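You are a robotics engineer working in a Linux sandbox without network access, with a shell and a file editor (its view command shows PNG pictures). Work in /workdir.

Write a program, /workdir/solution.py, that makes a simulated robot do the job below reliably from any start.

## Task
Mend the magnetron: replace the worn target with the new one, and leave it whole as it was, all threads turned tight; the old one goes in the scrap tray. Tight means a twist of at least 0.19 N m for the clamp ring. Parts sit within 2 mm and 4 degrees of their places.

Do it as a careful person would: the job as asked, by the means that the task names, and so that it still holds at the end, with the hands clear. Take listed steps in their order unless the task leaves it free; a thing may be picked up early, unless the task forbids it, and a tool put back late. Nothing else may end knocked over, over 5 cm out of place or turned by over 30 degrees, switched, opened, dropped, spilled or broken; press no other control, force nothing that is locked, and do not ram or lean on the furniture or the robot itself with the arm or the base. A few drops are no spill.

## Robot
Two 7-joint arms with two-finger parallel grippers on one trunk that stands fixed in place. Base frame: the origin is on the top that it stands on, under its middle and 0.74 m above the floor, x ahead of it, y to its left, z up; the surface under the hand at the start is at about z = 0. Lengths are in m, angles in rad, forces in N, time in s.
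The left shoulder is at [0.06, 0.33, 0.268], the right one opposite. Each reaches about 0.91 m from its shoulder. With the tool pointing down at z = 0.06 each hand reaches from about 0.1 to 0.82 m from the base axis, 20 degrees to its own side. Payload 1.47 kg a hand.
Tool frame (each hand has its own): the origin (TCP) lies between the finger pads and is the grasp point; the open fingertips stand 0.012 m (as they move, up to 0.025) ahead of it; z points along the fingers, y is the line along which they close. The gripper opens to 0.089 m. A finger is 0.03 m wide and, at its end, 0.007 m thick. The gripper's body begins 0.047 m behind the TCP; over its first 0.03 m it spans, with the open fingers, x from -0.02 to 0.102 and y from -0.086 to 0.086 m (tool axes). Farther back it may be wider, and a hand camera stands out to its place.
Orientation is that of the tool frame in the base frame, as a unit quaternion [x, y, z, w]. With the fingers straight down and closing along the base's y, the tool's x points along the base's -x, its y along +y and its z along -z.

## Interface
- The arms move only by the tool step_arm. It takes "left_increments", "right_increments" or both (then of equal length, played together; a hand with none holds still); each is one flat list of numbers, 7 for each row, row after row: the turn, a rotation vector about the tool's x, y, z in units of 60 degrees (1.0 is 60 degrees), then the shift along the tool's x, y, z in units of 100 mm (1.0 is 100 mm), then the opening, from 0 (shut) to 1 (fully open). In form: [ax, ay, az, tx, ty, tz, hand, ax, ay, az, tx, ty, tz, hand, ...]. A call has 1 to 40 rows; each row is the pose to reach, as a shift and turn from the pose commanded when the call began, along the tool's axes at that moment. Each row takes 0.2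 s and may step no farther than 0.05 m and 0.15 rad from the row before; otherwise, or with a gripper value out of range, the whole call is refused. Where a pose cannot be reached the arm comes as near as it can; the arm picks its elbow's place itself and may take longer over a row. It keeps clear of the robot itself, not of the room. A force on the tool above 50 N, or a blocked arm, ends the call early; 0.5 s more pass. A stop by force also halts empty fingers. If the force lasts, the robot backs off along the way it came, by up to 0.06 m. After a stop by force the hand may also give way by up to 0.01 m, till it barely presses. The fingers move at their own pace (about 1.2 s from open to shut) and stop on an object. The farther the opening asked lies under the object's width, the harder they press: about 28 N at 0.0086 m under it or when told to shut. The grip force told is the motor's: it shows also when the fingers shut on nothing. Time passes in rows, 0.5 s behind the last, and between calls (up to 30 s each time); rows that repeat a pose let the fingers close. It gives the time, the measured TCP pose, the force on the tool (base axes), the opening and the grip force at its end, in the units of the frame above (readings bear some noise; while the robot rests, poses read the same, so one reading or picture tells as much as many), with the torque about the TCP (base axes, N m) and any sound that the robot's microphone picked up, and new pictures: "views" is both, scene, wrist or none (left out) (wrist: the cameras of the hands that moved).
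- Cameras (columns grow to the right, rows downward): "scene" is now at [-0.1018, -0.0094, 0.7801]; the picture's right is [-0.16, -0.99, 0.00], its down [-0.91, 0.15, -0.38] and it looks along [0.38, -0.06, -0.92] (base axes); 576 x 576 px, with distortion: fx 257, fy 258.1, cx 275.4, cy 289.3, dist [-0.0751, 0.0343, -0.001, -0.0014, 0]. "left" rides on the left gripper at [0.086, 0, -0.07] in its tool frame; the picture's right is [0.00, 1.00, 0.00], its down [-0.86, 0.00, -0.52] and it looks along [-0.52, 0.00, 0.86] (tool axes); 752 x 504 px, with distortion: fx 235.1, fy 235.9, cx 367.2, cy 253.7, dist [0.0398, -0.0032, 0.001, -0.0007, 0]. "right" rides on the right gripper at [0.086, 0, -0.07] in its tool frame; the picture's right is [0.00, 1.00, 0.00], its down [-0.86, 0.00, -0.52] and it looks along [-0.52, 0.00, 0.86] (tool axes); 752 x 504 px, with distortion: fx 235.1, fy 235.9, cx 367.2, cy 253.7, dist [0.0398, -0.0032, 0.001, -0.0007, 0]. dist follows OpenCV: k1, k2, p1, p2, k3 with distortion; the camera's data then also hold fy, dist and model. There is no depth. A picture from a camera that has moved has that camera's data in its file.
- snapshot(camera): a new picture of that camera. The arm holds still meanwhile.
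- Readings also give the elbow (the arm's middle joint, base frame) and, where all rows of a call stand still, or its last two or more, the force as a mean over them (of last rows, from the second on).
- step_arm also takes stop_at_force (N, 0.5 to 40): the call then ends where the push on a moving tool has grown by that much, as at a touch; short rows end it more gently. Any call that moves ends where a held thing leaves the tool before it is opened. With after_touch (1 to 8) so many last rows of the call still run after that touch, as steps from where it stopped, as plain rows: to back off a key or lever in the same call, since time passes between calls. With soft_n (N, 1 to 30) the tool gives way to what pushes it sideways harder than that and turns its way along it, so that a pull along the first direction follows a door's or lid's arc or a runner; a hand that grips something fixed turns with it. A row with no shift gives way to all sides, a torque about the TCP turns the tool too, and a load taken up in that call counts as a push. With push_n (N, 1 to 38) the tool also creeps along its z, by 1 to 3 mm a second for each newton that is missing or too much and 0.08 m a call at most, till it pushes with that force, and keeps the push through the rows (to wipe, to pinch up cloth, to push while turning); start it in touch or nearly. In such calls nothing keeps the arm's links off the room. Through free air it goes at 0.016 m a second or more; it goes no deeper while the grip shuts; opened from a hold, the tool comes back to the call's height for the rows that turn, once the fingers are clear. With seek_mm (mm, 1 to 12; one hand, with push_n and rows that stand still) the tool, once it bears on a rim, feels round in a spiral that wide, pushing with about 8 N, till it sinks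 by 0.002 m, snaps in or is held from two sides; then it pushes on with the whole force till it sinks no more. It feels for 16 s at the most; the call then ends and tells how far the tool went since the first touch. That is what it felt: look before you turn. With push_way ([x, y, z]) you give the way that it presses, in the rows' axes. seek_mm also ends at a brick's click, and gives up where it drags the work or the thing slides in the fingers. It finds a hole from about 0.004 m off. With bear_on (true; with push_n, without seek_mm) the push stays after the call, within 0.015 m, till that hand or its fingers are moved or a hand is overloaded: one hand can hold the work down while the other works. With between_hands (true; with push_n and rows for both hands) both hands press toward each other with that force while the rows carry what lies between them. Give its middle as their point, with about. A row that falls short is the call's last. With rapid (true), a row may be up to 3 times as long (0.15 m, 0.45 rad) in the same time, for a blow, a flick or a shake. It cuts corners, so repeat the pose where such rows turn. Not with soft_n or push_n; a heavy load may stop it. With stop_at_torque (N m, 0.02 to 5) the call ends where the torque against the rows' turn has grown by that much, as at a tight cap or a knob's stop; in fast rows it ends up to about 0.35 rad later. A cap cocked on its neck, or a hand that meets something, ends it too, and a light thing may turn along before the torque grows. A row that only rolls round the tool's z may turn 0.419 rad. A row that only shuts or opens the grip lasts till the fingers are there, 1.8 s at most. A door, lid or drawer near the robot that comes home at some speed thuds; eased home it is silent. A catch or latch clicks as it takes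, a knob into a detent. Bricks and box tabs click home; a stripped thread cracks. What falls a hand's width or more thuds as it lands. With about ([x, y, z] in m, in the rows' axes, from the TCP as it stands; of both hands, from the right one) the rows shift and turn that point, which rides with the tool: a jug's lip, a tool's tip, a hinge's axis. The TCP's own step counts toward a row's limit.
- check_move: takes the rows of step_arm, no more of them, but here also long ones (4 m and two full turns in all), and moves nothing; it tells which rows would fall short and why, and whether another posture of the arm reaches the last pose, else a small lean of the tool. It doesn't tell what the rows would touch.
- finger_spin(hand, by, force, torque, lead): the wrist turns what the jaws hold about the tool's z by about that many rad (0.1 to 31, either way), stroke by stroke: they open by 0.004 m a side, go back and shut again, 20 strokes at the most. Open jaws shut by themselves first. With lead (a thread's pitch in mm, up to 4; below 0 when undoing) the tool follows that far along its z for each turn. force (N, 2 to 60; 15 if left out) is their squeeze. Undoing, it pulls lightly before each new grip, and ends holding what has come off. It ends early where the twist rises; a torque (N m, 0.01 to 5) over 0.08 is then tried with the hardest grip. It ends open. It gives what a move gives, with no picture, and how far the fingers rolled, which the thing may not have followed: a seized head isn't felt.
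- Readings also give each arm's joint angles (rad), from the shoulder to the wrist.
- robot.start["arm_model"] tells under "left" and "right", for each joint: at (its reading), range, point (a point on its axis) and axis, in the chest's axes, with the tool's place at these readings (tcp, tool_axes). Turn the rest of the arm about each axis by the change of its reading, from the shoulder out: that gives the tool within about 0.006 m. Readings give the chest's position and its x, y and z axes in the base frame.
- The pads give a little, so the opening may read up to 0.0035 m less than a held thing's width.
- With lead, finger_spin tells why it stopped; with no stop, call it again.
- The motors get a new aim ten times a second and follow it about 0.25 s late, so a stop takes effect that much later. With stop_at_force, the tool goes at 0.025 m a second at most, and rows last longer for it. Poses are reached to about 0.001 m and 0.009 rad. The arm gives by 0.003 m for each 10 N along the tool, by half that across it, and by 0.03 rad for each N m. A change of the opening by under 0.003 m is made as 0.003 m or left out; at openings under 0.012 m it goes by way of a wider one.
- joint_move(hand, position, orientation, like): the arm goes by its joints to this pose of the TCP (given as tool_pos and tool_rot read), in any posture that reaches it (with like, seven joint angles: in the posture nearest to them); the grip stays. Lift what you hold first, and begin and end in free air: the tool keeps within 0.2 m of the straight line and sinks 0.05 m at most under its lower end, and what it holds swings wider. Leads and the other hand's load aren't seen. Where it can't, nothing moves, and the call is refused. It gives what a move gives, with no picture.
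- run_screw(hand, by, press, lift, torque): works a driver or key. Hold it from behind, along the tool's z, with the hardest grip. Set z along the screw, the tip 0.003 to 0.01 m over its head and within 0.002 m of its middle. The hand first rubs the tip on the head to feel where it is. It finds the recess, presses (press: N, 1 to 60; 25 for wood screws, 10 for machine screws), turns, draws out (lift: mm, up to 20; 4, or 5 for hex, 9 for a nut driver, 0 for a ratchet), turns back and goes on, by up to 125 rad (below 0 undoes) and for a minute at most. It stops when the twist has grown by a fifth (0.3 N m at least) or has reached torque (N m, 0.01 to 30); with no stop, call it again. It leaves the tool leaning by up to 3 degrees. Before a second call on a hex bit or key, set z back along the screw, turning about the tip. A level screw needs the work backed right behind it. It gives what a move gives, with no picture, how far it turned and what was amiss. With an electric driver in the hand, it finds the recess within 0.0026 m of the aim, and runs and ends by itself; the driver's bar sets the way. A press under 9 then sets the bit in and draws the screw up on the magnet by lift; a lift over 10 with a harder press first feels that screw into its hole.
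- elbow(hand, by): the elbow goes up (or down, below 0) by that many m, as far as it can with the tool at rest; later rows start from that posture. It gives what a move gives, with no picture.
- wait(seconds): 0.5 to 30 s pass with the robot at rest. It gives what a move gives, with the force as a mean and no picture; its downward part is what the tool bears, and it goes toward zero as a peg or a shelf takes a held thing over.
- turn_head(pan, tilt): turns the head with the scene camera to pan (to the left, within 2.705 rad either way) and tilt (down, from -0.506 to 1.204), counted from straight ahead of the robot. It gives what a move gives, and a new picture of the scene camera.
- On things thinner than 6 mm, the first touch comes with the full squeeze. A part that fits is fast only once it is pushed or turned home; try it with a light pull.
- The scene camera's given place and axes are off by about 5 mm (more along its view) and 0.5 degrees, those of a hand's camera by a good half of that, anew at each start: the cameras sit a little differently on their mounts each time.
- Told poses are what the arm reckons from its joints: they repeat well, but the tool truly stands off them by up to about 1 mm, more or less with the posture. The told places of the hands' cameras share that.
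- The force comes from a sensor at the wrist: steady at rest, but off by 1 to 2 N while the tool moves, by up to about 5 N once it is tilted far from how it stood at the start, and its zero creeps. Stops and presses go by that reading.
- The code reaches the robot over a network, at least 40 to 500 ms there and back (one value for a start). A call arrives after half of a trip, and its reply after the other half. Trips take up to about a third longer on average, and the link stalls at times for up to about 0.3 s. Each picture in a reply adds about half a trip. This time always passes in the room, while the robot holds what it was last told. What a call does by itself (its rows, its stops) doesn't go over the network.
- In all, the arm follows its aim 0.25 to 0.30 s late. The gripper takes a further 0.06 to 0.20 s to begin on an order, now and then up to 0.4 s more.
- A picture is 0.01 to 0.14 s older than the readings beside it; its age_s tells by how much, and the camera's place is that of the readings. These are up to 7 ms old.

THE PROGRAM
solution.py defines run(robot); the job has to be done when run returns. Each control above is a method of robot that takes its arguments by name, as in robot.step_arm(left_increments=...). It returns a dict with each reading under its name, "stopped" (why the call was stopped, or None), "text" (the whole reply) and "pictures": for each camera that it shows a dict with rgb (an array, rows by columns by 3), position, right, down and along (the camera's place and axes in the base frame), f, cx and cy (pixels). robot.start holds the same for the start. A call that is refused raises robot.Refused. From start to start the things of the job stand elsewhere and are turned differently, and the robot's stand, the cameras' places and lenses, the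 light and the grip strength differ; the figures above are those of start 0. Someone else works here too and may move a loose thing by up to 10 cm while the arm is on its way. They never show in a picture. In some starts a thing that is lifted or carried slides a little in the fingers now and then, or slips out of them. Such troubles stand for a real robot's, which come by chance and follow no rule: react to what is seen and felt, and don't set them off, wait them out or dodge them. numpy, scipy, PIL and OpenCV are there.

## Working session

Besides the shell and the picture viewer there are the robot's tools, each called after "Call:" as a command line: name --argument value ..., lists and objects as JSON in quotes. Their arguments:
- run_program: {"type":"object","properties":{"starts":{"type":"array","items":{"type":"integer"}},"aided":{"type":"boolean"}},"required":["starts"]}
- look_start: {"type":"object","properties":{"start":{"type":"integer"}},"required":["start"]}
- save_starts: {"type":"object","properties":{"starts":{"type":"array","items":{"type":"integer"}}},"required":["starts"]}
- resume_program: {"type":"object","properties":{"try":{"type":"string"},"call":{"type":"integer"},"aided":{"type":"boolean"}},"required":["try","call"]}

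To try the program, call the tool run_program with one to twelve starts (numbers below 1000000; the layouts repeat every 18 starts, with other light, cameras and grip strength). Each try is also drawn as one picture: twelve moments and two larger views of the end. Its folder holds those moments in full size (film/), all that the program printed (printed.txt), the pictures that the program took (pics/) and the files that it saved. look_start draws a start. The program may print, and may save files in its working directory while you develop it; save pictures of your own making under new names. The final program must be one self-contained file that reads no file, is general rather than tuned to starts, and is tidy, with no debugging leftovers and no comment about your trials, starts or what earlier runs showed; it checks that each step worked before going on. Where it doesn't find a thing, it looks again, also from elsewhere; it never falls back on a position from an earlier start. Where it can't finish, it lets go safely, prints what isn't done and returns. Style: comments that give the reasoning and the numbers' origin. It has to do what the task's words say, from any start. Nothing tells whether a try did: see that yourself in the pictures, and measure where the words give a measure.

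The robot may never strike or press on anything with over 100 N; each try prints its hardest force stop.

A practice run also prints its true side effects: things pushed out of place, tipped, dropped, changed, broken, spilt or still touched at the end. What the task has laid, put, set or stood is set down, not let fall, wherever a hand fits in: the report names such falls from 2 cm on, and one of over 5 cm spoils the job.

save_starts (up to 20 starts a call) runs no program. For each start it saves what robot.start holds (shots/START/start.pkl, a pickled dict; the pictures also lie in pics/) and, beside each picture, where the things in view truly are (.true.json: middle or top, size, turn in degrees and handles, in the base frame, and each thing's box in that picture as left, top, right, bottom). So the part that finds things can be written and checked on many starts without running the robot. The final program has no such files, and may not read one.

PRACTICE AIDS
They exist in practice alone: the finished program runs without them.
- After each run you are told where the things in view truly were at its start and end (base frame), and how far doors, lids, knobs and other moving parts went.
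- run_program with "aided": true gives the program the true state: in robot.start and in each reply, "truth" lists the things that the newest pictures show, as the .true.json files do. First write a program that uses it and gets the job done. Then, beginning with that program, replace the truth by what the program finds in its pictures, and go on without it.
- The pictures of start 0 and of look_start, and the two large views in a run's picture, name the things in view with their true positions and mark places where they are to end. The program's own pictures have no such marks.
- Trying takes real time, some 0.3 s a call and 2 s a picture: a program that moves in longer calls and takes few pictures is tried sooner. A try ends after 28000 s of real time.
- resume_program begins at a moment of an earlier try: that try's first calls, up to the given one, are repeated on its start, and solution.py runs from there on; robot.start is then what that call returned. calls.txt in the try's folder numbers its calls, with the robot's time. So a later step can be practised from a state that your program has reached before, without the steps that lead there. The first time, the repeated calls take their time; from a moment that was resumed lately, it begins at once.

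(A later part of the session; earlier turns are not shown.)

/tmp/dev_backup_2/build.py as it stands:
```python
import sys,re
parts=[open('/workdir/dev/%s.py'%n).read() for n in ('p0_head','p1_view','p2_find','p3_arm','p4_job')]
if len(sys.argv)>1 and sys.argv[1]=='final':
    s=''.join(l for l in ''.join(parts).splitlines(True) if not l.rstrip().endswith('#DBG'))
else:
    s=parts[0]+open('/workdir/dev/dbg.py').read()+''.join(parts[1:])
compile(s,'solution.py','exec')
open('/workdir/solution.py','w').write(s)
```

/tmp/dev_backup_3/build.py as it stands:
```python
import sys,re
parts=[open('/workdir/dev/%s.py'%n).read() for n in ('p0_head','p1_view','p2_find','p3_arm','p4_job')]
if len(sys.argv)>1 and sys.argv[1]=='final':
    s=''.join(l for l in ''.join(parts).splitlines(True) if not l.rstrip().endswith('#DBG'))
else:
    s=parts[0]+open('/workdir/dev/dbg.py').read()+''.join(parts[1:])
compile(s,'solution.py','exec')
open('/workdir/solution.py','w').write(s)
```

```bash
cd /workdir; sed -n 830,1220p solution.py
```

```text
        self.shield, self.ring, self.worn, self.new = self.parts = make_parts()
        self.room = Room(self.parts)
        self.arms = [Arm(robot, "left"), Arm(robot, "right")]
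        self.main = None     # the arm that works at the magnetron
        self.arm = None      # the arm that is out
        self.yaws = None     # first, middle and last yaw of a stroke of the main arm's wrist there
        self.ready = False   # the magnetron has been measured
        self.views = []      # of the bench as it was at first: one from each hand, then from the head
        self.glance = None   # the last close view of a loose part
        self.duds = []       # places that only seemed to hold the magnetron
        self.failed = []     # poses from which a part could not be taken

    # ------------------------------------------------------------ finding things

    def scene(self, pan=0.0, before=None):
        return View(self.robot.turn_head(pan=pan, tilt=1.2)["pictures"]["scene"], before=before)

    def look_round(self):
        """Takes a view from each hand and turns both arms away."""
        for arm in self.arms:
            # The hand is about to turn round: up over the leaflet, and back from the wall.
            with suppress(Short):
                arm.move(np.r_[min(arm.pose[0], 0.34), arm.pose[1], 0.42, arm.pose[3:]])
        views = []
        for arm in self.arms:
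            arm.swing(READY)
            views.append(arm.look())
            arm.swing(FOLDING)
            arm.swing(FOLDED)
        return views

    def survey(self):
        """Finds leaflet, magnetron, tray and new target. Each call adds a view with the head turned anew."""
        self.stow()
        self.views = self.views or self.look_round()
        self.views.append(self.scene((0.0, 0.5, -0.5)[(len(self.views) - 2) % 3]))
        score, foot, angle = max(map(see_leaflet, self.views[2:]), key=lambda seen: seen[0])
        if score < 0.4:
            raise Trouble("the leaflet is not in sight")
        self.room.leaflet = Frame(foot, turn(angle * UP))
        self.room.cathode = level(self.find(self.shield, self.shield.seat - self.shield.height / 2), 0.0)
        self.note_seats()
        if not self.find_tray(self.views, [0.25, 0.0], 0.6):
            raise Trouble("the scrap tray is not in sight")
        self.room.rest = self.find(self.new, POST)
        self.new.place, self.new.axis = self.room.rest, UP
        self.main = max(self.arms, key=lambda arm: apart(arm.base, self.room.cathode))

    def note_seats(self):
        for part in (self.shield, self.ring, self.worn):
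            part.place, part.axis, part.lost = self.room.seat(part), UP, False

    def find_tray(self, views, near, reach):
        score, middle, angle = max((see_tray(view, near, reach) for view in views), key=lambda seen: seen[0])
        # The tray's walls shift it by up to 8 mm in a near picture; that is no sign of a move.
        if score > 0.4 and (self.room.tray is None or apart(middle, self.room.tray.place) > 0.015):
            self.room.tray = Frame(level(middle, 0.004), turn(angle * UP))
        return score > 0.4

    def mistaken(self, view, part, place):
        """Whether a look-alike lies in that line of sight: the leaflet, the magnetron or another part.

        Seen from above, the rest's square plate also passes for a shield on its side.
        """
        room = self.room
        if room.backdrop(view.along(place, 0.0), 0.0) > 0.02:
            return True
        spots = [(other.place + up * other.height * UP, 0.8 * other.radius + 0.004) for other in self.parts
                 for up in (0.0, 0.5) if other is not part and other.place is not None and not other.lost
                 and not (part.hole and other.mounted)]
        if room.cathode is not None and not room.crowns(place):
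            spots += [(level(room.cathode, z), 0.024) for z in np.arange(0.05, 0.135, 0.01)]
        if room.rest is not None and part.grey:
            spots.append((level(room.rest, 0.005), 0.024))
        return any(apart(view.along(place, spot[2]), spot) < radius for spot, radius in spots)

    def guesses(self, part, view, tiles, axes):
        """Where the part may be, by one view. Things that merely share its colour score less than 0.25."""
        return [fit for fit in candidates(view, part, tiles, axes)
                if fit.score > 0.25 and not self.mistaken(view, part, fit.place)]

    def find(self, part, floor):
        """The place at that height that looks most like the upright part in all first views together."""
        tiles = self.room.tiles(floor)
        places = [fit.place for view in self.views for fit in self.guesses(part, view, tiles, [UP])
                  if all(apart(fit.place, dud) > 0.03 for dud in self.duds)]
        if not places:
            raise Trouble("the %s is not in sight" % part.name)
        fits = [[match(view, part, place, 0.015, [UP], [floor])[0] for view in self.views]
                for place in places]
        best = max(fits, key=lambda fits: sum(fit.score ** 2 for fit in fits))
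        return np.average([fit.place for fit in best], axis=0, weights=[fit.score ** 2 for fit in best])

    def view_over(self, part, point):
        """A view from as near above a point as the hand gets, with the least in its way; or None."""
        room, plans = self.room, []
        for arm in self.arms:
            poses = np.array([np.r_[point + 0.08 * UP + back * heading(yaw), yaw, lean]
                              for yaw in arm.yaws(point, step=30)
                              for back, lean in ((0.0, 0.0), (0.0, -0.5), (0.06, 0.0), (0.06, 0.4))])
            poses[:, 2] += np.maximum(room.sunk([hand_points(pose, OPEN) for pose in poses], 0.02), 0)
            options = []
            for pose in filter(arm.spans, poses[poses[:, 2] < point[2] + 0.25]):
                cost = 2 * np.abs(pose[:3] - point).sum() + room.hidden(point, pose, part.name)
                cost += 0.1 * abs(pose[4]) + 0.2 * arm.strain(pose) + 0.2 * (arm is not self.main)
                options.append(Option(cost, arm, pose, None))
            plans += distinct(options)
        for _, arm, pose, _ in sorted(plans, key=lambda plan: plan.cost):
            self.use(arm, point)
            arm.spread(OPEN)
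            way = self.route([arm.pose], pose, OPEN, None)
            if way:
                with suppress(Short):
                    arm.travel(*way)
                return arm.look()
        return None

    def search(self, part):
        """Looks for a part that is not where it was: from the head, then closely at each likely place."""
        def misses(place):
            return np.sum(apart(place, part.misses) < 0.02)

        def promise(fit):
            # The bare cathode looks much like any of the parts, so it counts for half.
            return fit.score / (1 + room.crowns(fit.place) + 0.2 * misses(fit.place))

        room, seat = self.room, self.room.seat(part)
        tiles = room.tiles(0.0)
        if apart(part.place, seat) < 0.12 and part.place[2] > 0.1:
            # It may have fallen on the magnetron, and a ring may have knocked the target out of it.
            tiles = np.vstack([tiles, seat - part.height / 2 * UP, level(seat, 0.125)])
            self.new.home &= part is not self.ring
        part.mounted, part.home, part.astray = False, False, True
        part.misses.append(part.place)
        stuck = misses(part.place) > 2
        if stuck and part is self.worn and room.in_tray(part.place, 0.01) and part.place[2] < 0.03:
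            # It has fallen where it belongs, and too near to a wall for the fingers.
            part.home, part.lost, part.astray = True, False, False
            return
        vantages = [level(part.place, 0.12)] + [np.array([0.27, y, 0.12]) for y in (-0.45, -0.15, 0.15, 0.45)]
        vantages.sort(key=lambda vantage: apart(vantage, part.place))
        self.stow()
        view, found, tried = self.scene(before=self.views[2]), [], []
        for look in range(15):
            found += self.guesses(part, view, tiles, stances(part, 16)) if view else []
            found = [fit for fit in found if all(apart(fit.place, place) > 0.015 for place in tried)]
            # The part may be hidden, so every third look is a wide one from elsewhere. After vain
            # tries at one place, the wide ones come first.
            if vantages and (stuck or not found or look % 3 == 2):
                view = self.view_over(part, vantages.pop(0))
            elif found:
                _, part.place, part.axis = max(found, key=promise)
                tried.append(part.place)
                view = self.view_over(part, part.place)
                if view and self.recognise(part, view):
                    break
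            else:
                view = None
        else:
            raise Trouble("the %s is nowhere in sight" % part.name)
        part.lost = False
        # A ring at the start of its thread stands 4 mm high, and on the target 7 mm.
        height = part.place[2] - seat[2]
        if part.axis[2] > 0.99 and apart(part.place, seat) < 0.005 and -0.004 < height < 0.01:
            part.place, part.axis, part.mounted, part.astray = seat, UP, True, False

    def recognise(self, part, view):
        """Notes how a loose part lies in a close view; tells whether it is there."""
        floor = part.floor()
        axes, floors = [part.axis], [floor - 0.01, floor, floor + 0.01]
        if part.astray:
            axes += stances(part, 24, propped=True)
            floors = [floor, 0.0, 0.012]
            if apart(part.place, self.room.cathode) < 0.1:
                floors += [0.055, 0.11, 0.125]   # the magnetron's flange, collar and top
        fit = identify(view, part, axes, floors)
        if fit.score < part.sure or self.mistaken(view, part, fit.place):
            return False
        if part.astray:
            # A disc is the same either way up, and a view from the side doesn't tell a ring's ends apart.
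            end_on = abs(fit.axis @ unit(view.place - fit.place)) > 0.5
            known = fit.axis if part.hole and end_on else part.axis if part.hole else UP
            part.axis = fit.axis if fit.axis @ known >= 0 else -fit.axis
        # The line of sight is surer than the distance, so the part is set on what it stands on.
        # The distance is good to 6 mm once the camera's error is known, and else to 12 mm.
        part.place, self.glance = fit.place, view
        slack, ground = 0.012 if self.arm.bias is None else 0.006, self.room.ground(fit.place)
        if floor > ground + 0.006 and abs(part.floor() - floor) < slack and not part.astray:
            part.place = view.along(fit.place, floor + part.stature(part.axis))
        elif part.floor() < ground + slack:
            part.place = view.along(fit.place, ground + part.stature(part.axis))
        return True

    def sight(self, part):
        if not self.recognise(part, self.arm.look()):
            raise Lost(part, "is not where it was")

    def measure(self, part, near, reach):
        """The place of an upright part in the fingers or on the magnetron, or None.

        These hide its lower end, which is left out except for the shield with its faint inner edge.
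        """
        view, floors = self.arm.look(), near[2] - part.height / 2 + np.arange(-0.012, 0.013, 0.004)
        fit = refine(view, part, match(view, part, near, reach, [UP], floors)[0], whole=part.grey)
        return fit.place if fit.score > 0.35 else None

    def gauge(self):
        """Looks at the part between the fingers and notes where it sits."""
        arm = self.arm
        place = self.measure(arm.hold.part, arm.load(), 0.01)
        if place is not None:
            arm.hold = arm.hold._replace(place=arm.tool.axes.T @ (place - arm.tool.place))

    # ------------------------------------------------------------ carrying things

    def stow(self):
        """Turns the arm that is out away."""
        if self.arm:
            self.withdraw()
            self.arm.swing(FOLDING)
            self.arm.swing(FOLDED)
            self.arm = None

    def use(self, arm, place):
        """Has that arm out, in a fresh posture that faces the place.

        What an arm reaches depends on the posture that it starts from. Steered round by its tool
        alone, it would also twist at the shoulder and lean its elbow towards the mast.
        """
        posture = arm.facing(place)
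        if self.arm is not arm:
            self.stow()
            arm.swing(FOLDING)
            self.arm = arm
            arm.swing(READY)
        elif not np.allclose(arm.joints[1:], READY[1:], atol=0.1):
            self.withdraw()
        if abs(arm.joints[0] - posture[0]) > 0.1:
            arm.swing(posture)

    def withdraw(self):
        """Brings the hand up before its shoulder. That also sets right an elbow that has drifted."""
        arm = self.arm
        way = self.route([arm.pose], np.r_[arm.base + [0.3, 0.0, 0.42], 0.0, 0.0], arm.opening, arm.hold)
        with suppress(Short):
            arm.move(*way or [raised(arm.pose, 0.12), np.r_[0.3, arm.pose[1], 0.36, arm.pose[3:]]])
        arm.straighten()

    def route(self, before, goal, opening, hold, *beyond):
        """The first way from the last of some poses to the goal that the arm can follow; or None."""
        straight = (before[-1][0] + goal[0]) / 2
        for bow in [straight] + [x for x in (0.26, 0.32) if x > straight + 0.01]:
            way = self.room.way(before[-1], goal, bow, opening, hold)
            if self.arm.reaches([*before[1:], *way, *beyond]):
                return way
        return None

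    def approach(self, before, low, opening, hold):
        """A way to over a pose. The reach is checked 10 mm deeper, so that the pose isn't at the limit."""
        descent = [raised(low, height) for height in (0.02, 0.0, -0.01)]
        return self.route(before, raised(low, HOVER), opening, hold, *descent)

    def rank(self, options, scrape):
        """The best few options. Each pays for the room that its hand lacks.

        The heights of things are overstated, so the hand may be allowed to scrape them by so much.
        """
        options = [option for option in options if option.arm.spans(option.pose)]
        if not options:
            return []
        hands = [hand_points(option.pose, option.hold.width + ROOMY) for option in options]
        name = options[0].hold.part.name
        sunk = np.array([self.room.sunk(hands, margin, name) for margin in (0.003, 0.012, 0.025)])
        costs = [3.0, 1.0, 0.5] @ (sunk > 0.001) + 200 * np.maximum(sunk[0], 0)
        costs += [option.cost + option.arm.strain(option.pose) for option in options]
        return distinct(options[k]._replace(cost=costs[k]) for k in np.flatnonzero(sunk[0] < scrape + 0.001))

    def pickups(self, arm, part, lean, after):
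        """Options for gripping a part where it lies. One that has fallen may lie against anything."""
        axis = squared(part.axis)
        place, options = level(part.place, part.floor() + part.stature(axis)), []
        for yaw in arm.yaws(place) if axis[2] else arm.yaws(place, bearing(axis), 90):
            for shift in (0.0, 0.007, -0.007) if part.astray and after == lean else (0.0,):
                hold = hold_on(part, axis, yaw, lean, after, shift)
                pose = pose_for(place, yaw, lean, hold.place)
                # Best is an upright hand that is out already, or one that tips a toppled part up.
                cost = 100 * abs(shift) + 0.7 * (arm is not self.arm)
                cost += (4 * abs(lean) + 3 * (axis[2] < 1)) * (after == lean)
                cost += 3 * sum(apart(pose, other) < 0.03 and abs(np.sin(yaw - other[3])) < 0.35
                                for other in self.failed)
                if part.astray and self.glance:
                    # The fingers should come down on bare bench, and at a propped part's level sides.
                    tips = hand_points(pose, hold.width + ROOMY)
                    tips = tips[np.argsort(tips[:, 2])[:12]] * [1, 1, 0] + part.floor() * UP
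                    cost += 3 * (1 - self.glance.share(self.glance.bench, tips))
                    cost += 6 * abs(axis[2] * part.axis @ heading(yaw + np.pi / 2))
                    cost += 5 * self.room.hidden(place, raised(pose, 0.04), part.name)
                if after == lean or (tool_axes(yaw, after) @ hold.axis)[2] > axis[2] + 0.9:
                    options.append(Option(cost, arm, pose, hold))
        return self.rank(options, 0.012 * part.astray)

    def setdowns(self, arm, hold, spots):
        """Poses for setting a part down. One left lying needs room for the hand that will stand it up."""
        options = []
        for number, spot in enumerate(spots):
            for yaw in arm.yaws(spot):
                axis, cost = squared(tool_axes(yaw, hold.lean) @ hold.axis), 0.3 * number
                then = replace(hold.part, place=spot + hold.part.stature(axis) * UP, axis=axis, astray=False)
                if axis[2] == 0:
                    turns = [option for pair in TURNS for option in self.pickups(arm, then, *pair)]
                    cost += min([10] + [option.cost for option in turns])
                # After a deep grip the fingertips meet the ground before the part does.
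                pose = pose_for(then.place, yaw, hold.lean, hold.place)
                early = np.clip(spot[2] + 0.001 - hand_points(pose, hold.width)[:, 2].min(), 0.0, 0.015)
                options.append(Option(cost, arm, raised(pose, early), hold))
        return [option.pose for option in self.rank(options, 0.0)]

    def take(self, part, arms, leans, goals):
        """Picks the part up, if one of the arms gets to it and on to one of the poses goals(arm, hold)."""
        options = [option for arm in arms for pair in leans for option in self.pickups(arm, part, *pair)]
        options.sort(key=lambda option: option.cost)
        plans = ((option, goals(option.arm, option.hold)) for option in options)
        for (_, arm, low, hold), poses in islice(filter(lambda plan: plan[1], plans), 12):
            self.use(arm, part.place)
            arm.spread(hold.width + ROOMY)
            way = self.approach([arm.pose], low, arm.jaws, None)
            if way and any(self.approach([arm.pose, *way, raised(low, 0.016)], pose, hold.width, hold)
                           for pose in poses):
                arm.travel(*way)
                self.pick(low, hold)
                return True
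            self.failed.append(low)
        return False

    def fetch(self, part, arms, leans, goals):
        """Takes a part. Where no hand gets to both it and its goal, it has to go by way of the bench."""
        if not self.take(part, arms, leans, goals):
            part.astray = True
            raise Trouble("the %s is out of reach" % part.name)

    def pick(self, low, hold):
        """Takes a part up from above. A loose one may be moved, so it is looked at down to the last."""
        arm, part = self.arm, hold.part
        self.failed.append(low)
        for slack in (0.02, 0.008):
            foot, axis = level(part.place, part.floor()), part.axis
            if not part.mounted:
                self.sight(part)
            shift = level(part.place, part.floor()) - foot
            turned = abs(squared(part.axis) @ squared(axis)) < 0.94 or (part.hole and part.axis @ axis < 0)
            if turned or np.linalg.norm(shift) > slack:
                raise Trouble("the %s has been moved" % part.name)
            low = low + np.r_[shift, 0.0, 0.0]
            depth = part.top() - hand_points(low, arm.jaws)[:, 2].min()
            arm.travel(raised(low, depth + 0.008), stop_at_force=6)
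        # Fingertips that meet the ground early will do, if they are 3 mm down the part's side.
        if arm.move(low, step=0.004, stop_at_force=5):
            if arm.pose[2] - low[2] > depth - 0.003:
                raise Lost(part, "can't be got at")
            arm.move(raised(arm.pose, 0.0005), still=1)
        arm.grip(hold._replace(place=arm.tool.axes.T @ (part.place - arm.tool.place) * [1, 0, 1]))
        self.failed.pop()
        self.lift()

    def lift(self):
        """Draws the gripped part 16 mm up: out of its seat, but not so high that a slip would matter."""
        arm, part = self.arm, self.arm.hold.part
        arm.move(raised(arm.pose, 0.016), step=0.003)
        part.mounted = part.home = False

    def hover(self, spots):
        """Carries the held part over the best of the spots; gives the pose for setting it down there."""
        arm = self.arm
        for _ in range(2):
            for low in self.setdowns(arm, arm.hold, spots):
                way = self.approach([arm.pose], low, arm.hold.width, arm.hold)
                if way:
                    arm.travel(*way)
                    return low
            self.withdraw()
        raise Trouble("no place to set a part down is in reach")

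    def put(self, spots):
        """Sets the held part down at one of the spots, and looks whether it stays."""
        arm, hold, part = self.arm, self.arm.hold, self.arm.hold.part
        low = self.hover(spots)
        try:
            # The part may hang up to 20 mm off its nominal hold; a touch beyond that is something else.
            landed = not arm.move(raised(low, 0.02), step=0.005, stop_at_force=4) and arm.touch(0.04, 1.0)
        except Short:
            landed = False
```

```bash
cd /workdir; sed -n 1220,1595p solution.py
```

```text
            landed = False
        if not landed:
            self.room.blocked.append(low[:3])
            raise Trouble("the %s can't be set down there" % part.name)
        part.axis = squared(arm.tool.axes @ hold.axis)
        part.place = level(arm.load(), self.room.ground(arm.load()) + part.stature(part.axis))
        arm.spread(hold.width + ROOMY)
        arm.travel(raised(low, HOVER), step=0.015)
        self.sight(part)

    def parking(self, arm, part):
        """Free spots for a part. The worn target may be needed by either arm, the others by the main one."""
        return self.room.free_spots(part, self.arms if part is self.worn else [arm, self.main], part.place)

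    def set_aside(self):
        self.put(self.parking(self.arm, self.arm.hold.part))

    def tidy(self, part):
        """Moves a stray part to a free spot, tipping it towards upright where the hand has room for that."""
        def goals(arm, hold):
            return self.setdowns(arm, hold, self.parking(arm, part))

        if not self.take(part, self.arms, LEANS if squared(part.axis)[2] == 1 else LEANS + TURNS, goals):
            raise Lost(part, "is out of both arms' reach")
        self.set_aside()
        if part.axis[2] > 0.98:
            part.axis, part.astray = UP, False

    # ------------------------------------------------------------ work at the magnetron

    def at_seat(self, part, yaw=None):
        """The pose for gripping a part on the magnetron."""
        return pose_for(self.room.seat(part), self.yaws[1] if yaw is None else yaw, 0.0, hold_on(part).place)

    def go_over(self, pose):
        arm = self.main
        if not arm.hold:
            self.use(arm, pose[:3])
        way = self.route([arm.pose], raised(pose, TRAVEL - pose[2]), arm.opening, arm.hold)
        if way is None:
            raise Trouble("the %s arm finds no way to the magnetron" % arm.side)
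        arm.travel(*way)

    def feel_shield(self):
        """Sets the fingertips on the shield's 10 mm wide top; gives its height over its seat."""
        arm, opening = self.main, 0.041
        top = self.room.seat(self.shield) + self.shield.height / 2 * UP
        pose = pose_for(top, self.yaws[1], 0.0, fingertips(opening) * UP)
        arm.travel(raised(pose, 0.025))
        arm.spread(opening)
        arm.settle(raised(pose, 0.012))
        if not arm.touch(0.018):
            raise Lost(self.shield, "is not on the magnetron")
        return arm.tool.place[2] - pose[2]

    def find_stroke(self):
        """Comes over the magnetron and finds the yaws for work there.

        They keep within the wrist's own range, as beyond it the elbow would have to swing.
        """
        arm, shield = self.main, self.shield
        # At this yaw the camera and the open fingers are farthest from the other arm's base.
        best = np.sign(arm.base[1]) * np.pi / 4
        self.go_over(self.at_seat(shield, best))
        free = [yaw for yaw in arm.yaws(self.room.cathode, best, 10)
                if abs(yaw - best) < 1.25 and arm.reaches([self.at_seat(shield, yaw)])]
        if len(free) < 6:
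            raise Trouble("the wrist has no room to turn at the magnetron")
        # 5 degrees at either end are left to spare.
        self.yaws = np.linspace(free[0] + np.radians(5), free[-1] - np.radians(5), 3)

    def strokes(self):
        """The turns made before each stroke: up to twice the thread's 3, in case the fingers slip."""
        return np.arange(0, 6, np.ptp(self.yaws) / (2 * np.pi))

    def find_axis(self):
        """Finds the magnetron's axis and height in the main arm's own readings."""
        arm, shield = self.main, self.shield
        self.find_stroke()
        # The camera's error turns with the hand, so looks from two sides part it from the place.
        rows, seen = [], []
        for yaw in self.yaws[::2]:
            arm.travel(np.r_[self.room.cathode[:2], 0.18, yaw, 0.0], still=1)
            place = self.measure(shield, self.room.seat(shield), 0.025)
            if place is None:
                self.duds.append(self.room.cathode)
                raise Trouble("the magnetron is not where it seemed to be")
            rows.append(np.c_[np.eye(2), arm.tool.axes[:2, :2]])
            seen.append(place[:2])
        self.room.cathode = level(np.linalg.solve(np.vstack(rows), np.concatenate(seen)), 0.0)
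        self.room.cathode[2] = self.feel_shield()
        # Fingers that shut on the shield draw the tool onto its axis, along their closing line.
        lines, offsets = [], []
        for yaw in self.yaws[[0, 2, 1]]:
            self.reach_for(shield, yaw)
            arm.grip(hold_on(shield))
            lines.append(arm.tool.axes[:2, 1])
            offsets.append(lines[-1] @ arm.tool.place[:2])
            arm.spread(OPEN)
        self.room.cathode[:2] = np.linalg.lstsq(lines, offsets, rcond=None)[0]
        self.note_seats()
        self.learn_bias(shield)
        self.ready = True

    def off_seat(self, part):
        """Where the camera sees a mounted part, counted from its seat."""
        place = self.measure(part, self.room.seat(part), 0.012)
        if place is None:
            raise Lost(part, "is not seen on the magnetron")
        return place - self.room.seat(part)

    def learn_bias(self, part):
        """Takes the camera's error from a part that is known to be in its seat."""
        arm = self.main
        miss = self.off_seat(part) @ arm.tool.axes
        arm.bias = miss if arm.bias is None else arm.bias + miss

    def reach_for(self, part, yaw=None):
        """Puts the open fingers round a part on the magnetron."""
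        arm, low = self.main, self.at_seat(part, yaw)
        over = raised(low, part.height - part.tips + 0.013)
        if self.arm is arm and apart(arm.pose, low) < 0.01 and abs(arm.pose[4]) < 0.1:
            arm.travel(raised(arm.pose, max(over[2] - arm.pose[2], 0.0)))
        else:
            self.go_over(low)
        arm.jaws = 2 * part.radius + ROOMY
        arm.travel(over, still=3)
        arm.travel(low, step=0.004, stop_at_force=5)

    def take_off_shield(self):
        self.reach_for(self.shield)
        self.main.grip(hold_on(self.shield))
        self.lift()
        self.set_aside()

    def take_off_ring(self):
        """Unscrews the right-hand thread stroke by stroke, with a light pull after each."""
        arm, ring = self.main, self.ring
        first, _, last = self.yaws
        self.reach_for(ring)
        if ring.home:
            self.learn_bias(ring)
        ring.home = False
        for turns in self.strokes():
            start = raised(self.at_seat(ring, first), min(turns, 3) * PITCH)
            arm.travel(start)
            arm.grip(hold_on(ring))
            # Rising a little more than the thread does keeps the ring from falling back into it.
            arm.move(start + [0, 0, 0.0016, last - first, 0])
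            if not arm.move(raised(arm.pose, 0.008), step=0.001, stop_at_force=4):
                break
            arm.spread(2 * ring.radius + 0.012)
        else:
            raise Trouble("the clamp ring doesn't come loose")
        ring.mounted = False
        self.set_aside()

    def tray_spots(self):
        """Spots in the tray: its middle, or a little off where that is too near to a base."""
        return [self.room.tray.place + self.room.tray.axes @ [x, y, 0.0]
                for x, y in ((0, 0), (0.008, 0.02), (0.008, -0.02), (-0.008, 0.02), (-0.008, -0.02))]

    def check_tray(self):
        """The tray is loose, so it is looked for again: from the hand, or else from the head."""
        near = self.room.tray.place
        if not (self.find_tray([self.arm.look()], near, 0.12) or self.find_tray([self.scene()], near, 0.3)):
            raise Trouble("the scrap tray is not in sight")

    def scrap_worn_target(self):
        worn = self.worn
        self.fetch(worn, self.arms, LEANS, lambda arm, hold: self.setdowns(arm, hold, self.tray_spots()))
        self.hover(self.tray_spots())
        self.check_tray()
        self.put(self.tray_spots())
        self.check_tray()
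        if not self.room.in_tray(worn.place, worn.radius - 0.006):
            raise Trouble("the worn target is not in the tray")
        worn.home = True

    def offer(self, part, rim, sunk):
        """Lowers a part onto the magnetron, feels round till sunk(its height over its seat), and lets go.

        Off the axis it bears at the height "rim" over its seat.
        """
        arm, seat = self.main, self.room.seat(part)
        self.fetch(part, [arm], LEANS[:1], lambda *_: [raised(self.at_seat(part), rim)])
        self.go_over(self.at_seat(part))
        for _ in range(3):
            arm.move(raised(self.at_seat(part), rim + 0.014), step=0.01)
            self.gauge()
            low = pose_for(seat, self.yaws[1], 0.0, arm.hold.place)
            arm.settle(raised(low, rim + 0.004))
            arm.touch(rim + 0.008)
            arm.move(arm.pose, still=3, push_n=5, seek_mm=3)
            arm.ease()
            self.gauge()
            if sunk(arm.load()[2] - seat[2]):
                part.place, part.axis, part.mounted = seat, UP, True
                return arm.spread(2 * part.radius + 0.014)
        raise Trouble("the %s doesn't go into its place" % part.name)

    def held_all_round(self):
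        """Whether the pocket's wall stops the target on all four sides.

        Against a wall, 3 mm build up 4 N or more; sliding on the rim takes under 2 N.
        """
        arm, middle, pushes = self.main, self.main.pose, []
        for way in circle(4):
            arm.move(middle + np.r_[0.003 * way, 0, 0], step=0.001, still=1)
            pushes.append(-arm.force @ way)
        arm.move(middle, step=0.001)
        return min(pushes[0] + pushes[2], pushes[1] + pushes[3]) > 5

    def fit_new_target(self):
        arm, new = self.main, self.new
        self.offer(new, 0.002, lambda height: height < 0.004 and self.held_all_round())
        arm.travel(raised(arm.pose, 0.012))
        # With its foot hidden in the pocket, the target is seen up to 3.5 mm off.
        if np.linalg.norm(self.off_seat(new)) > 0.006:
            raise Lost(new, "has left its pocket")
        new.home = True

    def tighten(self):
        """One stroke in steps of 3 degrees, reading the twist at rest; tells whether the ring is tight."""
        arm, ring = self.main, self.ring
        first, _, last = self.yaws
        arm.travel(self.at_seat(ring, last))
        free = arm.twist
        arm.grip(hold_on(ring))
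        while arm.twist - free < TIGHT and arm.pose[3] > first:
            arm.move(arm.pose - [0, 0, 0, 0.05, 0], still=1)
        twist = arm.twist - free
        print("The clamp ring takes a twist of %.2f N m." % twist)
        arm.spread(2 * ring.radius + ROOMY)
        return twist >= TIGHT

    def screw_down(self):
        """Turns the ring down stroke by stroke, slowly once it seems snug; tells whether it gets tight."""
        arm, ring = self.main, self.ring
        first, _, last = self.yaws
        for turns in self.strokes():
            start = raised(self.at_seat(ring, last), max(3 - turns, 0) * PITCH)
            arm.travel(start)
            arm.grip(hold_on(ring))
            # Sinking 1.6 mm bears on the ring with about 4 N, so that the thread catches.
            end = start + [0, 0, -0.002, first - last, 0]
            snug = arm.move(raised(start, -0.0016), end, stop_at_torque=0.15)
            arm.spread(2 * ring.radius + 0.012)
            if snug and self.tighten():
                return True
        return False

    def fit_ring(self):
        arm, ring = self.main, self.ring
        # On the start of its thread the ring stands up to 4 mm high, on top of the target 7 mm.
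        if ring.mounted:
            self.reach_for(ring)
        else:
            self.offer(ring, 0.007, lambda height: height < 0.0053)
        tight = self.screw_down()
        arm.travel(self.at_seat(ring))
        # A target on the rim of its pocket would hold the ring 2 mm high, so both are fitted again.
        if not tight or self.off_seat(ring)[2] > 0.0014:
            self.new.home = False
            raise Trouble("the clamp ring doesn't come down tight")
        ring.home = True

    def fit_shield(self):
        arm, shield, clicks = self.main, self.shield, self.main.clicks
        self.offer(shield, 0.045, lambda height: height < 0.006)
        arm.travel(raised(arm.pose, TRAVEL - arm.pose[2]), step=0.015)
        self.feel_shield()
        # A push fit takes 35 N at the most; each millimetre adds about 2 N.
        for _ in range(25):
            if arm.clicks > clicks or arm.force[2] > 40:
                break
            arm.move(raised(arm.pose, -0.001), still=1)
        arm.move(raised(arm.pose, 0.03), step=0.005)
        proud = self.feel_shield()
        arm.travel(raised(arm.pose, 0.04))
        # Till it clicks, the shield stands 1.2 mm proud. Once clicked, it has the task's 2 mm.
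        if proud > (0.002 if arm.clicks > clicks else 0.0006):
            raise Trouble("the shield doesn't click home")
        print("The shield is home, within %.1f mm of its old height." % abs(1000 * proud))
        shield.home = True

    # ------------------------------------------------------------ the order of work

    def step(self):
        """Does what the state of the parts calls for."""
        shield, ring, worn, new = self.parts
        lost = [part for part in self.parts if part.lost]
        astray = [part for part in self.parts if part.astray]
        if not self.ready:
            self.survey()
            self.find_axis()
        elif lost:
            self.search(lost[0])
        elif astray:
            self.tidy(astray[0])
        elif shield.mounted:
            self.take_off_shield()
        elif ring.mounted and not new.home:
            self.take_off_ring()
        elif not worn.home:
            self.scrap_worn_target()
        elif not new.home:
            self.fit_new_target()
        elif not ring.home:
            self.fit_ring()
        else:
            self.fit_shield()

    def back_off(self):
        """Frees the hand: it lets go of what is mounted, rises, and sets down what it still holds."""
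        arm = self.arm
        if not arm.hold or arm.hold.part.mounted:
            arm.spread(max(arm.opening, arm.jaws) + 0.012)
        with suppress(Short):
            arm.move(raised(arm.pose, np.clip(TRAVEL - arm.pose[2], 0.0, 0.07)), step=0.012)
        if arm.hold:
            self.set_aside()
        self.withdraw()

    def work(self):
        """Steps on till all parts are home. The job itself has 7 steps; the rest are for troubles."""
        troubles, upset = Counter(), False
        for _ in range(80):
            try:
                if upset and self.arm:
                    self.back_off()
                upset = False
                if all(part.home for part in self.parts):
                    return self.withdraw()
                self.step()
            except (Trouble, self.robot.Refused) as trouble:
                print("Trouble: %s." % trouble)
                upset = True
                if isinstance(trouble, Lost):
                    trouble.part.lost = True
                troubles[str(trouble)] += 1
                if troubles[str(trouble)] == 8:
                    raise
        raise Trouble("too much has gone wrong")

    def lower_anywhere(self):
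        """Lets go of the held part on the bench, as near to a free spot as the arm gets."""
        arm = self.arm
        for spot in self.parking(arm, arm.hold.part)[:1]:
            with suppress(Short):
                goal = np.r_[level(spot, TRAVEL), arm.pose[3:]]
                arm.move(*self.room.way(arm.pose, goal, spot[0], arm.opening, arm.hold))
        if arm.touch(arm.pose[2], 1.0):
            arm.spread(arm.hold.width + ROOMY)

    def give_up(self):
        """Leaves the hand empty and clear."""
        for _ in range(2):
            with suppress(Trouble, self.robot.Refused):
                return self.back_off()
            with suppress(Trouble, self.robot.Refused):
                if self.arm.hold:
                    self.lower_anywhere()


def run(robot):
    job = Job(robot)
    try:
        job.work()
    except Exception as trouble:   # whatever ends the work, the hand has to let go safely
        if job.arm:
            job.give_up()
        tasks = [(job.worn, "scrapping the worn target"), (job.new, "fitting the new target"),
                 (job.ring, "tightening the clamp ring on it"), (job.shield, "pressing the shield home")]
        undone = [task for part, task in tasks if not (part.home and (job.new.home or part is job.worn))]
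        print("Stopped: %s. Not done: %s." % (trouble, ", ".join(undone) or "clearing the hand"))
```

```bash
cd /workdir; grep -n -i -E "out of reach|short" runs/031_start1002/calls.txt | head -20; wc -l runs/031_start1002/calls.txt; head -5 runs/031_start1002/calls.txt | cut -c1-400; cat dev/build.py; cat dev/ed.py
```

```text
453 runs/031_start1002/calls.txt
1 1.7 s step_arm
2 3.2 s step_arm
3 6.8 s joint_move
4 7.9 s step_arm
5 11.5 s joint_move
import sys
parts=[open('/workdir/dev/%s.py'%n).read() for n in ('p0_head','p1_view','p2_find','p3_arm','p4_job')]
if len(sys.argv)>1 and sys.argv[1]=='final':
    s=''.join(l for l in ''.join(parts).splitlines(True) if not l.rstrip().endswith('#DBG'))
else:
    dbg=open('/workdir/dev/dbg.py').read()
    if len(sys.argv)>1: dbg=dbg.replace('FAULTS = 0','FAULTS = '+sys.argv[1])
    s=parts[0]+dbg+''.join(parts[1:])
compile(s,'solution.py','exec')
open('/workdir/solution.py','w').write(s)
def sub(f,a,b,n=1):
    s=open(f).read(); assert a in s,(f,a); open(f,'w').write(s.replace(a,b) if n==0 else s.replace(a,b,n))
def block(f,start,end,new):
    s=open(f).read(); a=s.index(start); b=s.index(end,a+1) if end else len(s); open(f,'w').write(s[:a]+new+s[b:])
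p0,p1,p2,p3,p4=['/workdir/dev/%s.py'%n for n in ('p0_head','p1_view','p2_find','p3_arm','p4_job')]
```

Call:
run_program --starts '[1011,1012,1013,1014,1015,1016,1017,1018]'

```text
start 1011: the program ran to its end; ended at 665 s after 334 calls; force stops 0; side effects: none; picture: runs/032_start1011/film.png
truly, at the start (base frame, m): new target middle [0.21, 0.013, 0.023], turned -79.0 degrees; clamp ring middle [0.15, 0.2, 0.121], turned -90.0 degrees; ground shield middle [0.15, 0.2, 0.11], turned -90.0 degrees; worn target middle [0.15, 0.2, 0.123], turned -90.0 degrees; scrap top [0.19, 0.44, 0.004], turned -90.0 degrees; leaflet middle [0.443, 0.252, 0.133], turned -97.0 degrees; target rest middle [0.207, 0.012, 0.009], turned -79.0 degrees; scrap tray middle [0.19, 0.44, 0.011], turned -90.0 degrees
truly, at the end (base frame, m): new target middle [0.15, 0.2, 0.123], turned -153.0 degrees; clamp ring middle [0.15, 0.2, 0.121], turned -125.0 degrees; ground shield middle [0.15, 0.2, 0.11], turned -87.0 degrees; worn target middle [0.197, 0.466, 0.009], turned -31.0 degrees; scrap top [0.19, 0.442, 0.004], turned -90.0 degrees
The clamp ring takes a twist of 0.30 N m.
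The shield is home, within 0.1 mm of its old height.

start 1012: the program ran to its end; ended at 702 s after 344 calls; force stops 0; side effects: none; picture: runs/032_start1012/film.png
truly, at the start (base frame, m): new target middle [0.137, -0.037, 0.023], turned -70.0 degrees; clamp ring middle [0.15, 0.2, 0.121], turned -90.0 degrees; ground shield middle [0.15, 0.2, 0.11], turned -90.0 degrees; worn target middle [0.15, 0.2, 0.123], turned -90.0 degrees; scrap top [0.19, 0.44, 0.004], turned -90.0 degrees; leaflet middle [0.44, 0.212, 0.133], turned -75.0 degrees; scrap tray middle [0.19, 0.44, 0.011], turned -90.0 degrees; target rest middle [0.134, -0.038, 0.009], turned -70.0 degrees
truly, at the end (base frame, m): new target middle [0.15, 0.2, 0.123], turned -146.0 degrees; clamp ring middle [0.15, 0.2, 0.121], turned -115.0 degrees; ground shield middle [0.15, 0.2, 0.11], turned -90.0 degrees; worn target middle [0.199, 0.46, 0.009], turned -30.0 degrees; scrap top [0.19, 0.44, 0.004], turned -90.0 degrees
The clamp ring takes a twist of 0.31 N m.
The shield is home, within 0.1 mm of its old height.

start 1013: the program ran to its end; ended at 729 s after 344 calls; force stops 0; side effects: none; picture: runs/032_start1013/film.png
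truly, at the start (base frame, m): new target middle [0.212, -0.032, 0.023], turned -84.0 degrees; clamp ring middle [0.15, 0.2, 0.121], turned -90.0 degrees; ground shield middle [0.15, 0.2, 0.11], turned -90.0 degrees; worn target middle [0.15, 0.2, 0.123], turned -90.0 degrees; scrap top [0.19, 0.44, 0.004], turned -90.0 degrees; leaflet middle [0.439, 0.277, 0.133], turned -76.0 degrees; scrap tray middle [0.19, 0.44, 0.011], turned -90.0 degrees; target rest middle [0.209, -0.032, 0.009], turned -84.0 degrees
truly, at the end (base frame, m): new target middle [0.15, 0.2, 0.123], turned -159.0 degrees; clamp ring middle [0.15, 0.2, 0.121], turned -118.0 degrees; ground shield middle [0.15, 0.2, 0.11], turned -90.0 degrees; worn target middle [0.197, 0.456, 0.009], turned -30.0 degrees; scrap top [0.19, 0.44, 0.004], turned -90.0 degrees
The clamp ring takes a twist of 0.33 N m.
The shield is home, within 0.2 mm of its old height.

start 1014: the program ran to its end; ended at 832 s after 359 calls; force stops 0; side effects: none; picture: runs/032_start1014/film.png
truly, at the start (base frame, m): new target middle [0.198, -0.059, 0.023], turned -103.0 degrees; clamp ring middle [0.15, 0.2, 0.121], turned -90.0 degrees; ground shield middle [0.15, 0.2, 0.11], turned -90.0 degrees; worn target middle [0.15, 0.2, 0.123], turned -90.0 degrees; scrap top [0.19, 0.44, 0.004], turned -90.0 degrees; leaflet middle [0.413, 0.255, 0.133], turned -80.0 degrees; target rest middle [0.195, -0.058, 0.009], turned -103.0 degrees; scrap tray middle [0.19, 0.44, 0.011], turned -90.0 degrees
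truly, at the end (base frame, m): new target middle [0.15, 0.2, 0.123], turned 177.0 degrees; clamp ring middle [0.15, 0.2, 0.121], turned -38.0 degrees; ground shield middle [0.15, 0.2, 0.11], turned -92.0 degrees; worn target middle [0.198, 0.46, 0.009], turned -30.0 degrees; scrap top [0.19, 0.44, 0.004], turned -90.0 degrees
The clamp ring takes a twist of 0.32 N m.
The shield is home, within 0.0 mm of its old height.

start 1015: the program ran to its end; ended at 658 s after 344 calls; force stops 0; side effects: none; picture: runs/032_start1015/film.png
truly, at the start (base frame, m): new target middle [0.2, 0.036, 0.023], turned -78.0 degrees; clamp ring middle [0.15, 0.2, 0.121], turned -90.0 degrees; ground shield middle [0.15, 0.2, 0.11], turned -90.0 degrees; worn target middle [0.15, 0.2, 0.123], turned -90.0 degrees; scrap top [0.19, 0.44, 0.004], turned -90.0 degrees; leaflet middle [0.439, 0.278, 0.133], turned -100.0 degrees; scrap tray middle [0.19, 0.44, 0.011], turned -90.0 degrees; vacuum fitting middle [0.552, 0.644, 0.02], turned -93.0 degrees; swab tub middle [0.548, 0.738, 0.069], turned -93.0 degrees; target rest middle [0.198, 0.035, 0.009], turned -78.0 degrees
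truly, at the end (base frame, m): new target middle [0.15, 0.2, 0.123], turned -152.0 degrees; clamp ring middle [0.15, 0.2, 0.121], turned -117.0 degrees; ground shield middle [0.15, 0.2, 0.11], turned -91.0 degrees; worn target middle [0.202, 0.464, 0.009], turned -30.0 degrees; scrap top [0.19, 0.441, 0.004], turned -90.0 degrees
The clamp ring takes a twist of 0.30 N m.
The shield is home, within 0.3 mm of its old height.

start 1016: the program ran to its end; ended at 1171 s after 561 calls; force stops 0; side effects: none; picture: runs/032_start1016/film.png
truly, at the start (base frame, m): new target middle [0.236, -0.433, 0.023], turned -70.0 degrees; clamp ring middle [0.15, -0.2, 0.121], turned -90.0 degrees; ground shield middle [0.15, -0.2, 0.11], turned -90.0 degrees; worn target middle [0.15, -0.2, 0.123], turned -90.0 degrees; scrap top [0.19, 0.04, 0.004], turned -90.0 degrees; leaflet middle [0.467, -0.304, 0.133], turned -98.0 degrees; target rest middle [0.234, -0.434, 0.009], turned -70.0 degrees; scrap tray middle [0.19, 0.04, 0.011], turned -90.0 degrees
truly, at the end (base frame, m): new target middle [0.15, -0.2, 0.123], turned 43.0 degrees; clamp ring middle [0.15, -0.2, 0.121], turned -109.0 degrees; ground shield middle [0.15, -0.2, 0.11], turned -91.0 degrees; worn target middle [0.184, 0.04, 0.009], turned -49.0 degrees; scrap top [0.19, 0.04, 0.004], turned -90.0 degrees; swab tub middle [0.548, 0.338, 0.069], turned -93.0 degrees
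Trouble: the worn target slipped out of the fingers.
Trouble: the new target is out of reach.
Trouble: the new target slipped out of the fingers.
The clamp ring takes a twist of 0.30 N m.
The shield is home, within 0.1 mm of its old height.

start 1017: the program ran to its end; ended at 786 s after 350 calls; force stops 0; side effects: none; picture: runs/032_start1017/film.png
truly, at the start (base frame, m): new target middle [0.184, 0.054, 0.023], turned -75.0 degrees; clamp ring middle [0.15, 0.2, 0.121], turned -90.0 degrees; ground shield middle [0.15, 0.2, 0.11], turned -90.0 degrees; worn target middle [0.15, 0.2, 0.123], turned -90.0 degrees; scrap top [0.19, 0.44, 0.004], turned -90.0 degrees; leaflet middle [0.406, 0.26, 0.133], turned -101.0 degrees; scrap tray middle [0.19, 0.44, 0.011], turned -90.0 degrees; vacuum fitting middle [0.552, 0.644, 0.02], turned -93.0 degrees
truly, at the end (base frame, m): new target middle [0.15, 0.2, 0.123], turned -150.0 degrees; clamp ring middle [0.15, 0.2, 0.121], turned -30.0 degrees; ground shield middle [0.15, 0.2, 0.11], turned -89.0 degrees; worn target middle [0.202, 0.456, 0.009], turned -30.0 degrees; scrap top [0.19, 0.44, 0.004], turned -90.0 degrees
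The clamp ring takes a twist of 0.30 N m.
The shield is home, within 0.4 mm of its old height.

start 1018: the program ran to its end; ended at 698 s after 379 calls; force stops 0; side effects: none; picture: runs/032_start1018/film.png
truly, at the start (base frame, m): new target middle [0.097, -0.215, 0.023], turned -122.0 degrees; clamp ring middle [0.15, 0.0, 0.121], turned -90.0 degrees; ground shield middle [0.15, 0.0, 0.11], turned -90.0 degrees; worn target middle [0.15, 0.0, 0.123], turned -90.0 degrees; scrap top [0.19, 0.24, 0.004], turned -90.0 degrees; leaflet middle [0.492, -0.118, 0.133], turned -91.0 degrees; scrap tray middle [0.19, 0.24, 0.011], turned -90.0 degrees
truly, at the end (base frame, m): new target middle [0.15, 0.0, 0.123], turned 98.0 degrees; clamp ring middle [0.15, 0.0, 0.121], turned -119.0 degrees; ground shield middle [0.15, 0.0, 0.11], turned -92.0 degrees; worn target middle [0.194, 0.244, 0.009], turned -135.0 degrees; scrap top [0.19, 0.24, 0.004], turned -90.0 degrees; leaflet middle [0.492, -0.118, 0.133], turned -91.0 degrees
Trouble: the new target is out of reach.
The clamp ring takes a twist of 0.32 N m.
The shield is home, within 0.0 mm of its old height.
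```

```bash
cd /workdir; cat dev/dbg.py | head -150; grep -n DBG dev/p*.py | head -60
```

```text
np.set_printoptions(precision=4, suppress=True, linewidth=250)
FAULTS = 0
_log = open('log.txt', 'w'); _truth = {}; _calls = [0]
def log(*a): print(*a, file=_log, flush=True)
def mm(v): return (np.asarray(v)*1000).round(1)
_names = {'shield': 'ground shield'}
def true(part):
    n = getattr(part, 'name', part); t = _truth.get(_names.get(n, n))
    return t and 'TRUE@%d %s yaw %s tilt %s' % (t['call'] - _calls[0], t['centre'], t['yaw'], t.get('tilt'))
_last = {}
def dump(part, tag):
    import pickle
    t = _truth.get(_names.get(part.name, part.name))
    if _last:
        pickle.dump(dict(_last, part=part.name, place=part.place, axis=part.axis, truth=t, tag=tag, mounted=part.mounted), open('dump_%03d.pkl' % _calls[0], 'wb'))
def debug(robot, job):
    rng = np.random.default_rng(int(abs(robot.start["left_tool_pos"][0]) * 1e6 + robot.start["pictures"]["scene"]["f"] * 100))
    left = [FAULTS]
    def fault(k):
        arm = job.arm
        if not left[0] or arm is None or arm.hold is None: return None
        key = arm.side + '_increments'; v = np.array(k[key]).reshape(-1, 7)
        pos = arm.aim.place + (v[:, 3:6] * 0.1) @ arm.aim.axes.T
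        if len(v) < 5 or apart(pos[0], pos[-1]) < 0.08 or rng.random() > (0.12 if arm.hold.part.astray else 0.45): return None
        n = rng.integers(len(v) // 4, len(v) - 1); v = v[:n + 4]; v[n:, 6] = (arm.hold.width + 0.008) / OPEN
        left[0] -= 1
        log('FAULT', arm.hold.part.name, 'at', mm(pos[n]))
        return {key: v.ravel().tolist()}
    def wrap(name):
        f = getattr(robot, name)
        def g(*a, **k):
            bad = fault(k) if name == 'step_arm' else None
            r = f(*a, **(bad or k)); _calls[0] += 1
            if bad: r = dict(r, stopped='the held thing left the tool')
            for t in r.get('truth', []): _truth[t['name']] = dict(t, call=_calls[0])
            if name in ('snapshot', 'turn_head'): log('      #%d' % _calls[0], name, k)
            return r
        setattr(robot, name, g)
    for n in ('step_arm', 'snapshot', 'check_move', 'joint_move', 'turn_head', 'wait'): wrap(n)
def show(s, r, opt):
    extra = [l[:230] for l in r['text'].split('\n') if not l.startswith(('left_', 'right_', 'chest', 'head', 'clock', 'left joints', 'right joints', 'truth'))]
    A = s.tool.axes
    t = s.hold and _truth.get(_names.get(s.hold.part.name, s.hold.part.name))
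    if t and t['call'] == _calls[0]: extra.insert(0, 'HELD %s %s tilt %s' % (s.hold.part.name, mm(A.T @ (np.array(t['centre']) - s.tool.place)), t['tilt']))
    log('      #%d t=%.1f' % (_calls[0], r['clock']), s.side[0], mm(s.tool.place), 'e', mm(s.tool.place-s.pose[:3]), 'yaw %.0f' % np.degrees(np.arctan2(A[0, 1], -A[1, 1])), 'tilt', np.degrees(A[:2, 2]).round(1), 'F', s.force, 'Tz', s.twist, 'op', s.opening, r[s.side+'_gripper_force'], opt or '', 'J', np.round(r[s.side+'_joint angles'],2), 'E', mm(r[s.side+'_elbow']).round(), *extra)


dev/p3_arm.py:144:        log("      check", len(poses), np.round(poses[-1], 3), text[:150].replace("\n", " "))  #DBG
dev/p3_arm.py:182:            show(self, reply, options)  #DBG
dev/p3_arm.py:265:        _last.update(picture=self.pictures[self.side], tool=tuple(self.tool), camera_axes=self.camera_axes, side=self.side, bias=self.bias)  #DBG
dev/p3_arm.py:281:        show(self, reply, {"swing": reply[self.side + "_joint angles"]})  #DBG
dev/p4_job.py:64:        log("leaflet", score, foot, np.degrees(angle), true("leaflet"))  #DBG
dev/p4_job.py:82:        log("tray", score, middle, np.degrees(angle), true("scrap tray"))  #DBG
dev/p4_job.py:120:        log("found", part.name, [(mm(fit.place)[:2].tolist(), round(fit.score, 2)) for fit in best], true(part))  #DBG
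dev/p4_job.py:176:            log("   guesses", [(mm(fit.place).tolist(), round(float(fit.score), 2), round(fit.axis[2])) for fit in sorted(found, key=lambda fit: -fit.score)[:6]], true(part))  #DBG
dev/p4_job.py:207:        log("   sight", part.name, "%.2f" % fit.score, mm(fit.place), "tilt %.0f to %.0f" % (np.degrees(np.arccos(fit.axis[2])), np.degrees(bearing(fit.axis))), true(part))  #DBG
dev/p4_job.py:208:        dump(part, "astray" if part.astray else "sight")  #DBG
dev/p4_job.py:237:        log("   measure", part.name, "%.2f" % fit.score, mm(fit.place), np.degrees(fit.axis[:2]).round(1), true(part))  #DBG
dev/p4_job.py:238:        dump(part, "measure")  #DBG
dev/p4_job.py:247:            log("   hold", mm(arm.hold.place), "nominal", mm(hold_on(arm.hold.part).place))  #DBG
dev/p4_job.py:362:            log("   plan", arm.side, "cost %.1f" % _, mm(low[:3]), np.degrees([low[3], low[4], hold.lean]).round(), "width", hold.width, bool(way))  #DBG
dev/p4_job.py:517:        log("axis by sight", mm(self.room.cathode))  #DBG
dev/p4_job.py:528:        log("axis by touch", mm(self.room.cathode), mm(np.array(lines) @ self.room.cathode[:2] - offsets), np.degrees(self.yaws))  #DBG
dev/p4_job.py:545:        log("bias", part.name, mm(arm.bias))  #DBG
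dev/p4_job.py:584:        log("ring free after", turns)  #DBG
dev/p4_job.py:624:            log("   offered at", mm(arm.tool.place - low[:3]), true(part))  #DBG
dev/p4_job.py:627:            log("   sought", mm(arm.tool.place - low[:3]), arm.force)  #DBG
dev/p4_job.py:629:            log("   gap", mm(arm.load() - seat))  #DBG
dev/p4_job.py:645:        log("   pushes", np.round(pushes, 1))  #DBG
dev/p4_job.py:667:        log("   twist", twist, true(ring))  #DBG
dev/p4_job.py:684:            log("   turned", turns, snug, true(ring))  #DBG
dev/p4_job.py:714:        log("   pressed", arm.force, arm.clicks - clicks)  #DBG
dev/p4_job.py:717:        log("   shield proud by", mm(proud))  #DBG
dev/p4_job.py:732:        log("==", [(part.name, "".join(k[0] for k in ("mounted", "home", "lost", "astray") if getattr(part, k))) for part in self.parts])  #DBG
dev/p4_job.py:776:                log("!! TROUBLE", repr(trouble), true(trouble.part) if isinstance(trouble, Lost) else "")  #DBG
dev/p4_job.py:808:    debug(robot, job)  #DBG
dev/p4_job.py:812:        import traceback; traceback.print_exc()  #DBG
```

```bash
cd /workdir; python3 dev/build.py; wc -l solution.py
```

```text
1672 solution.py
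```

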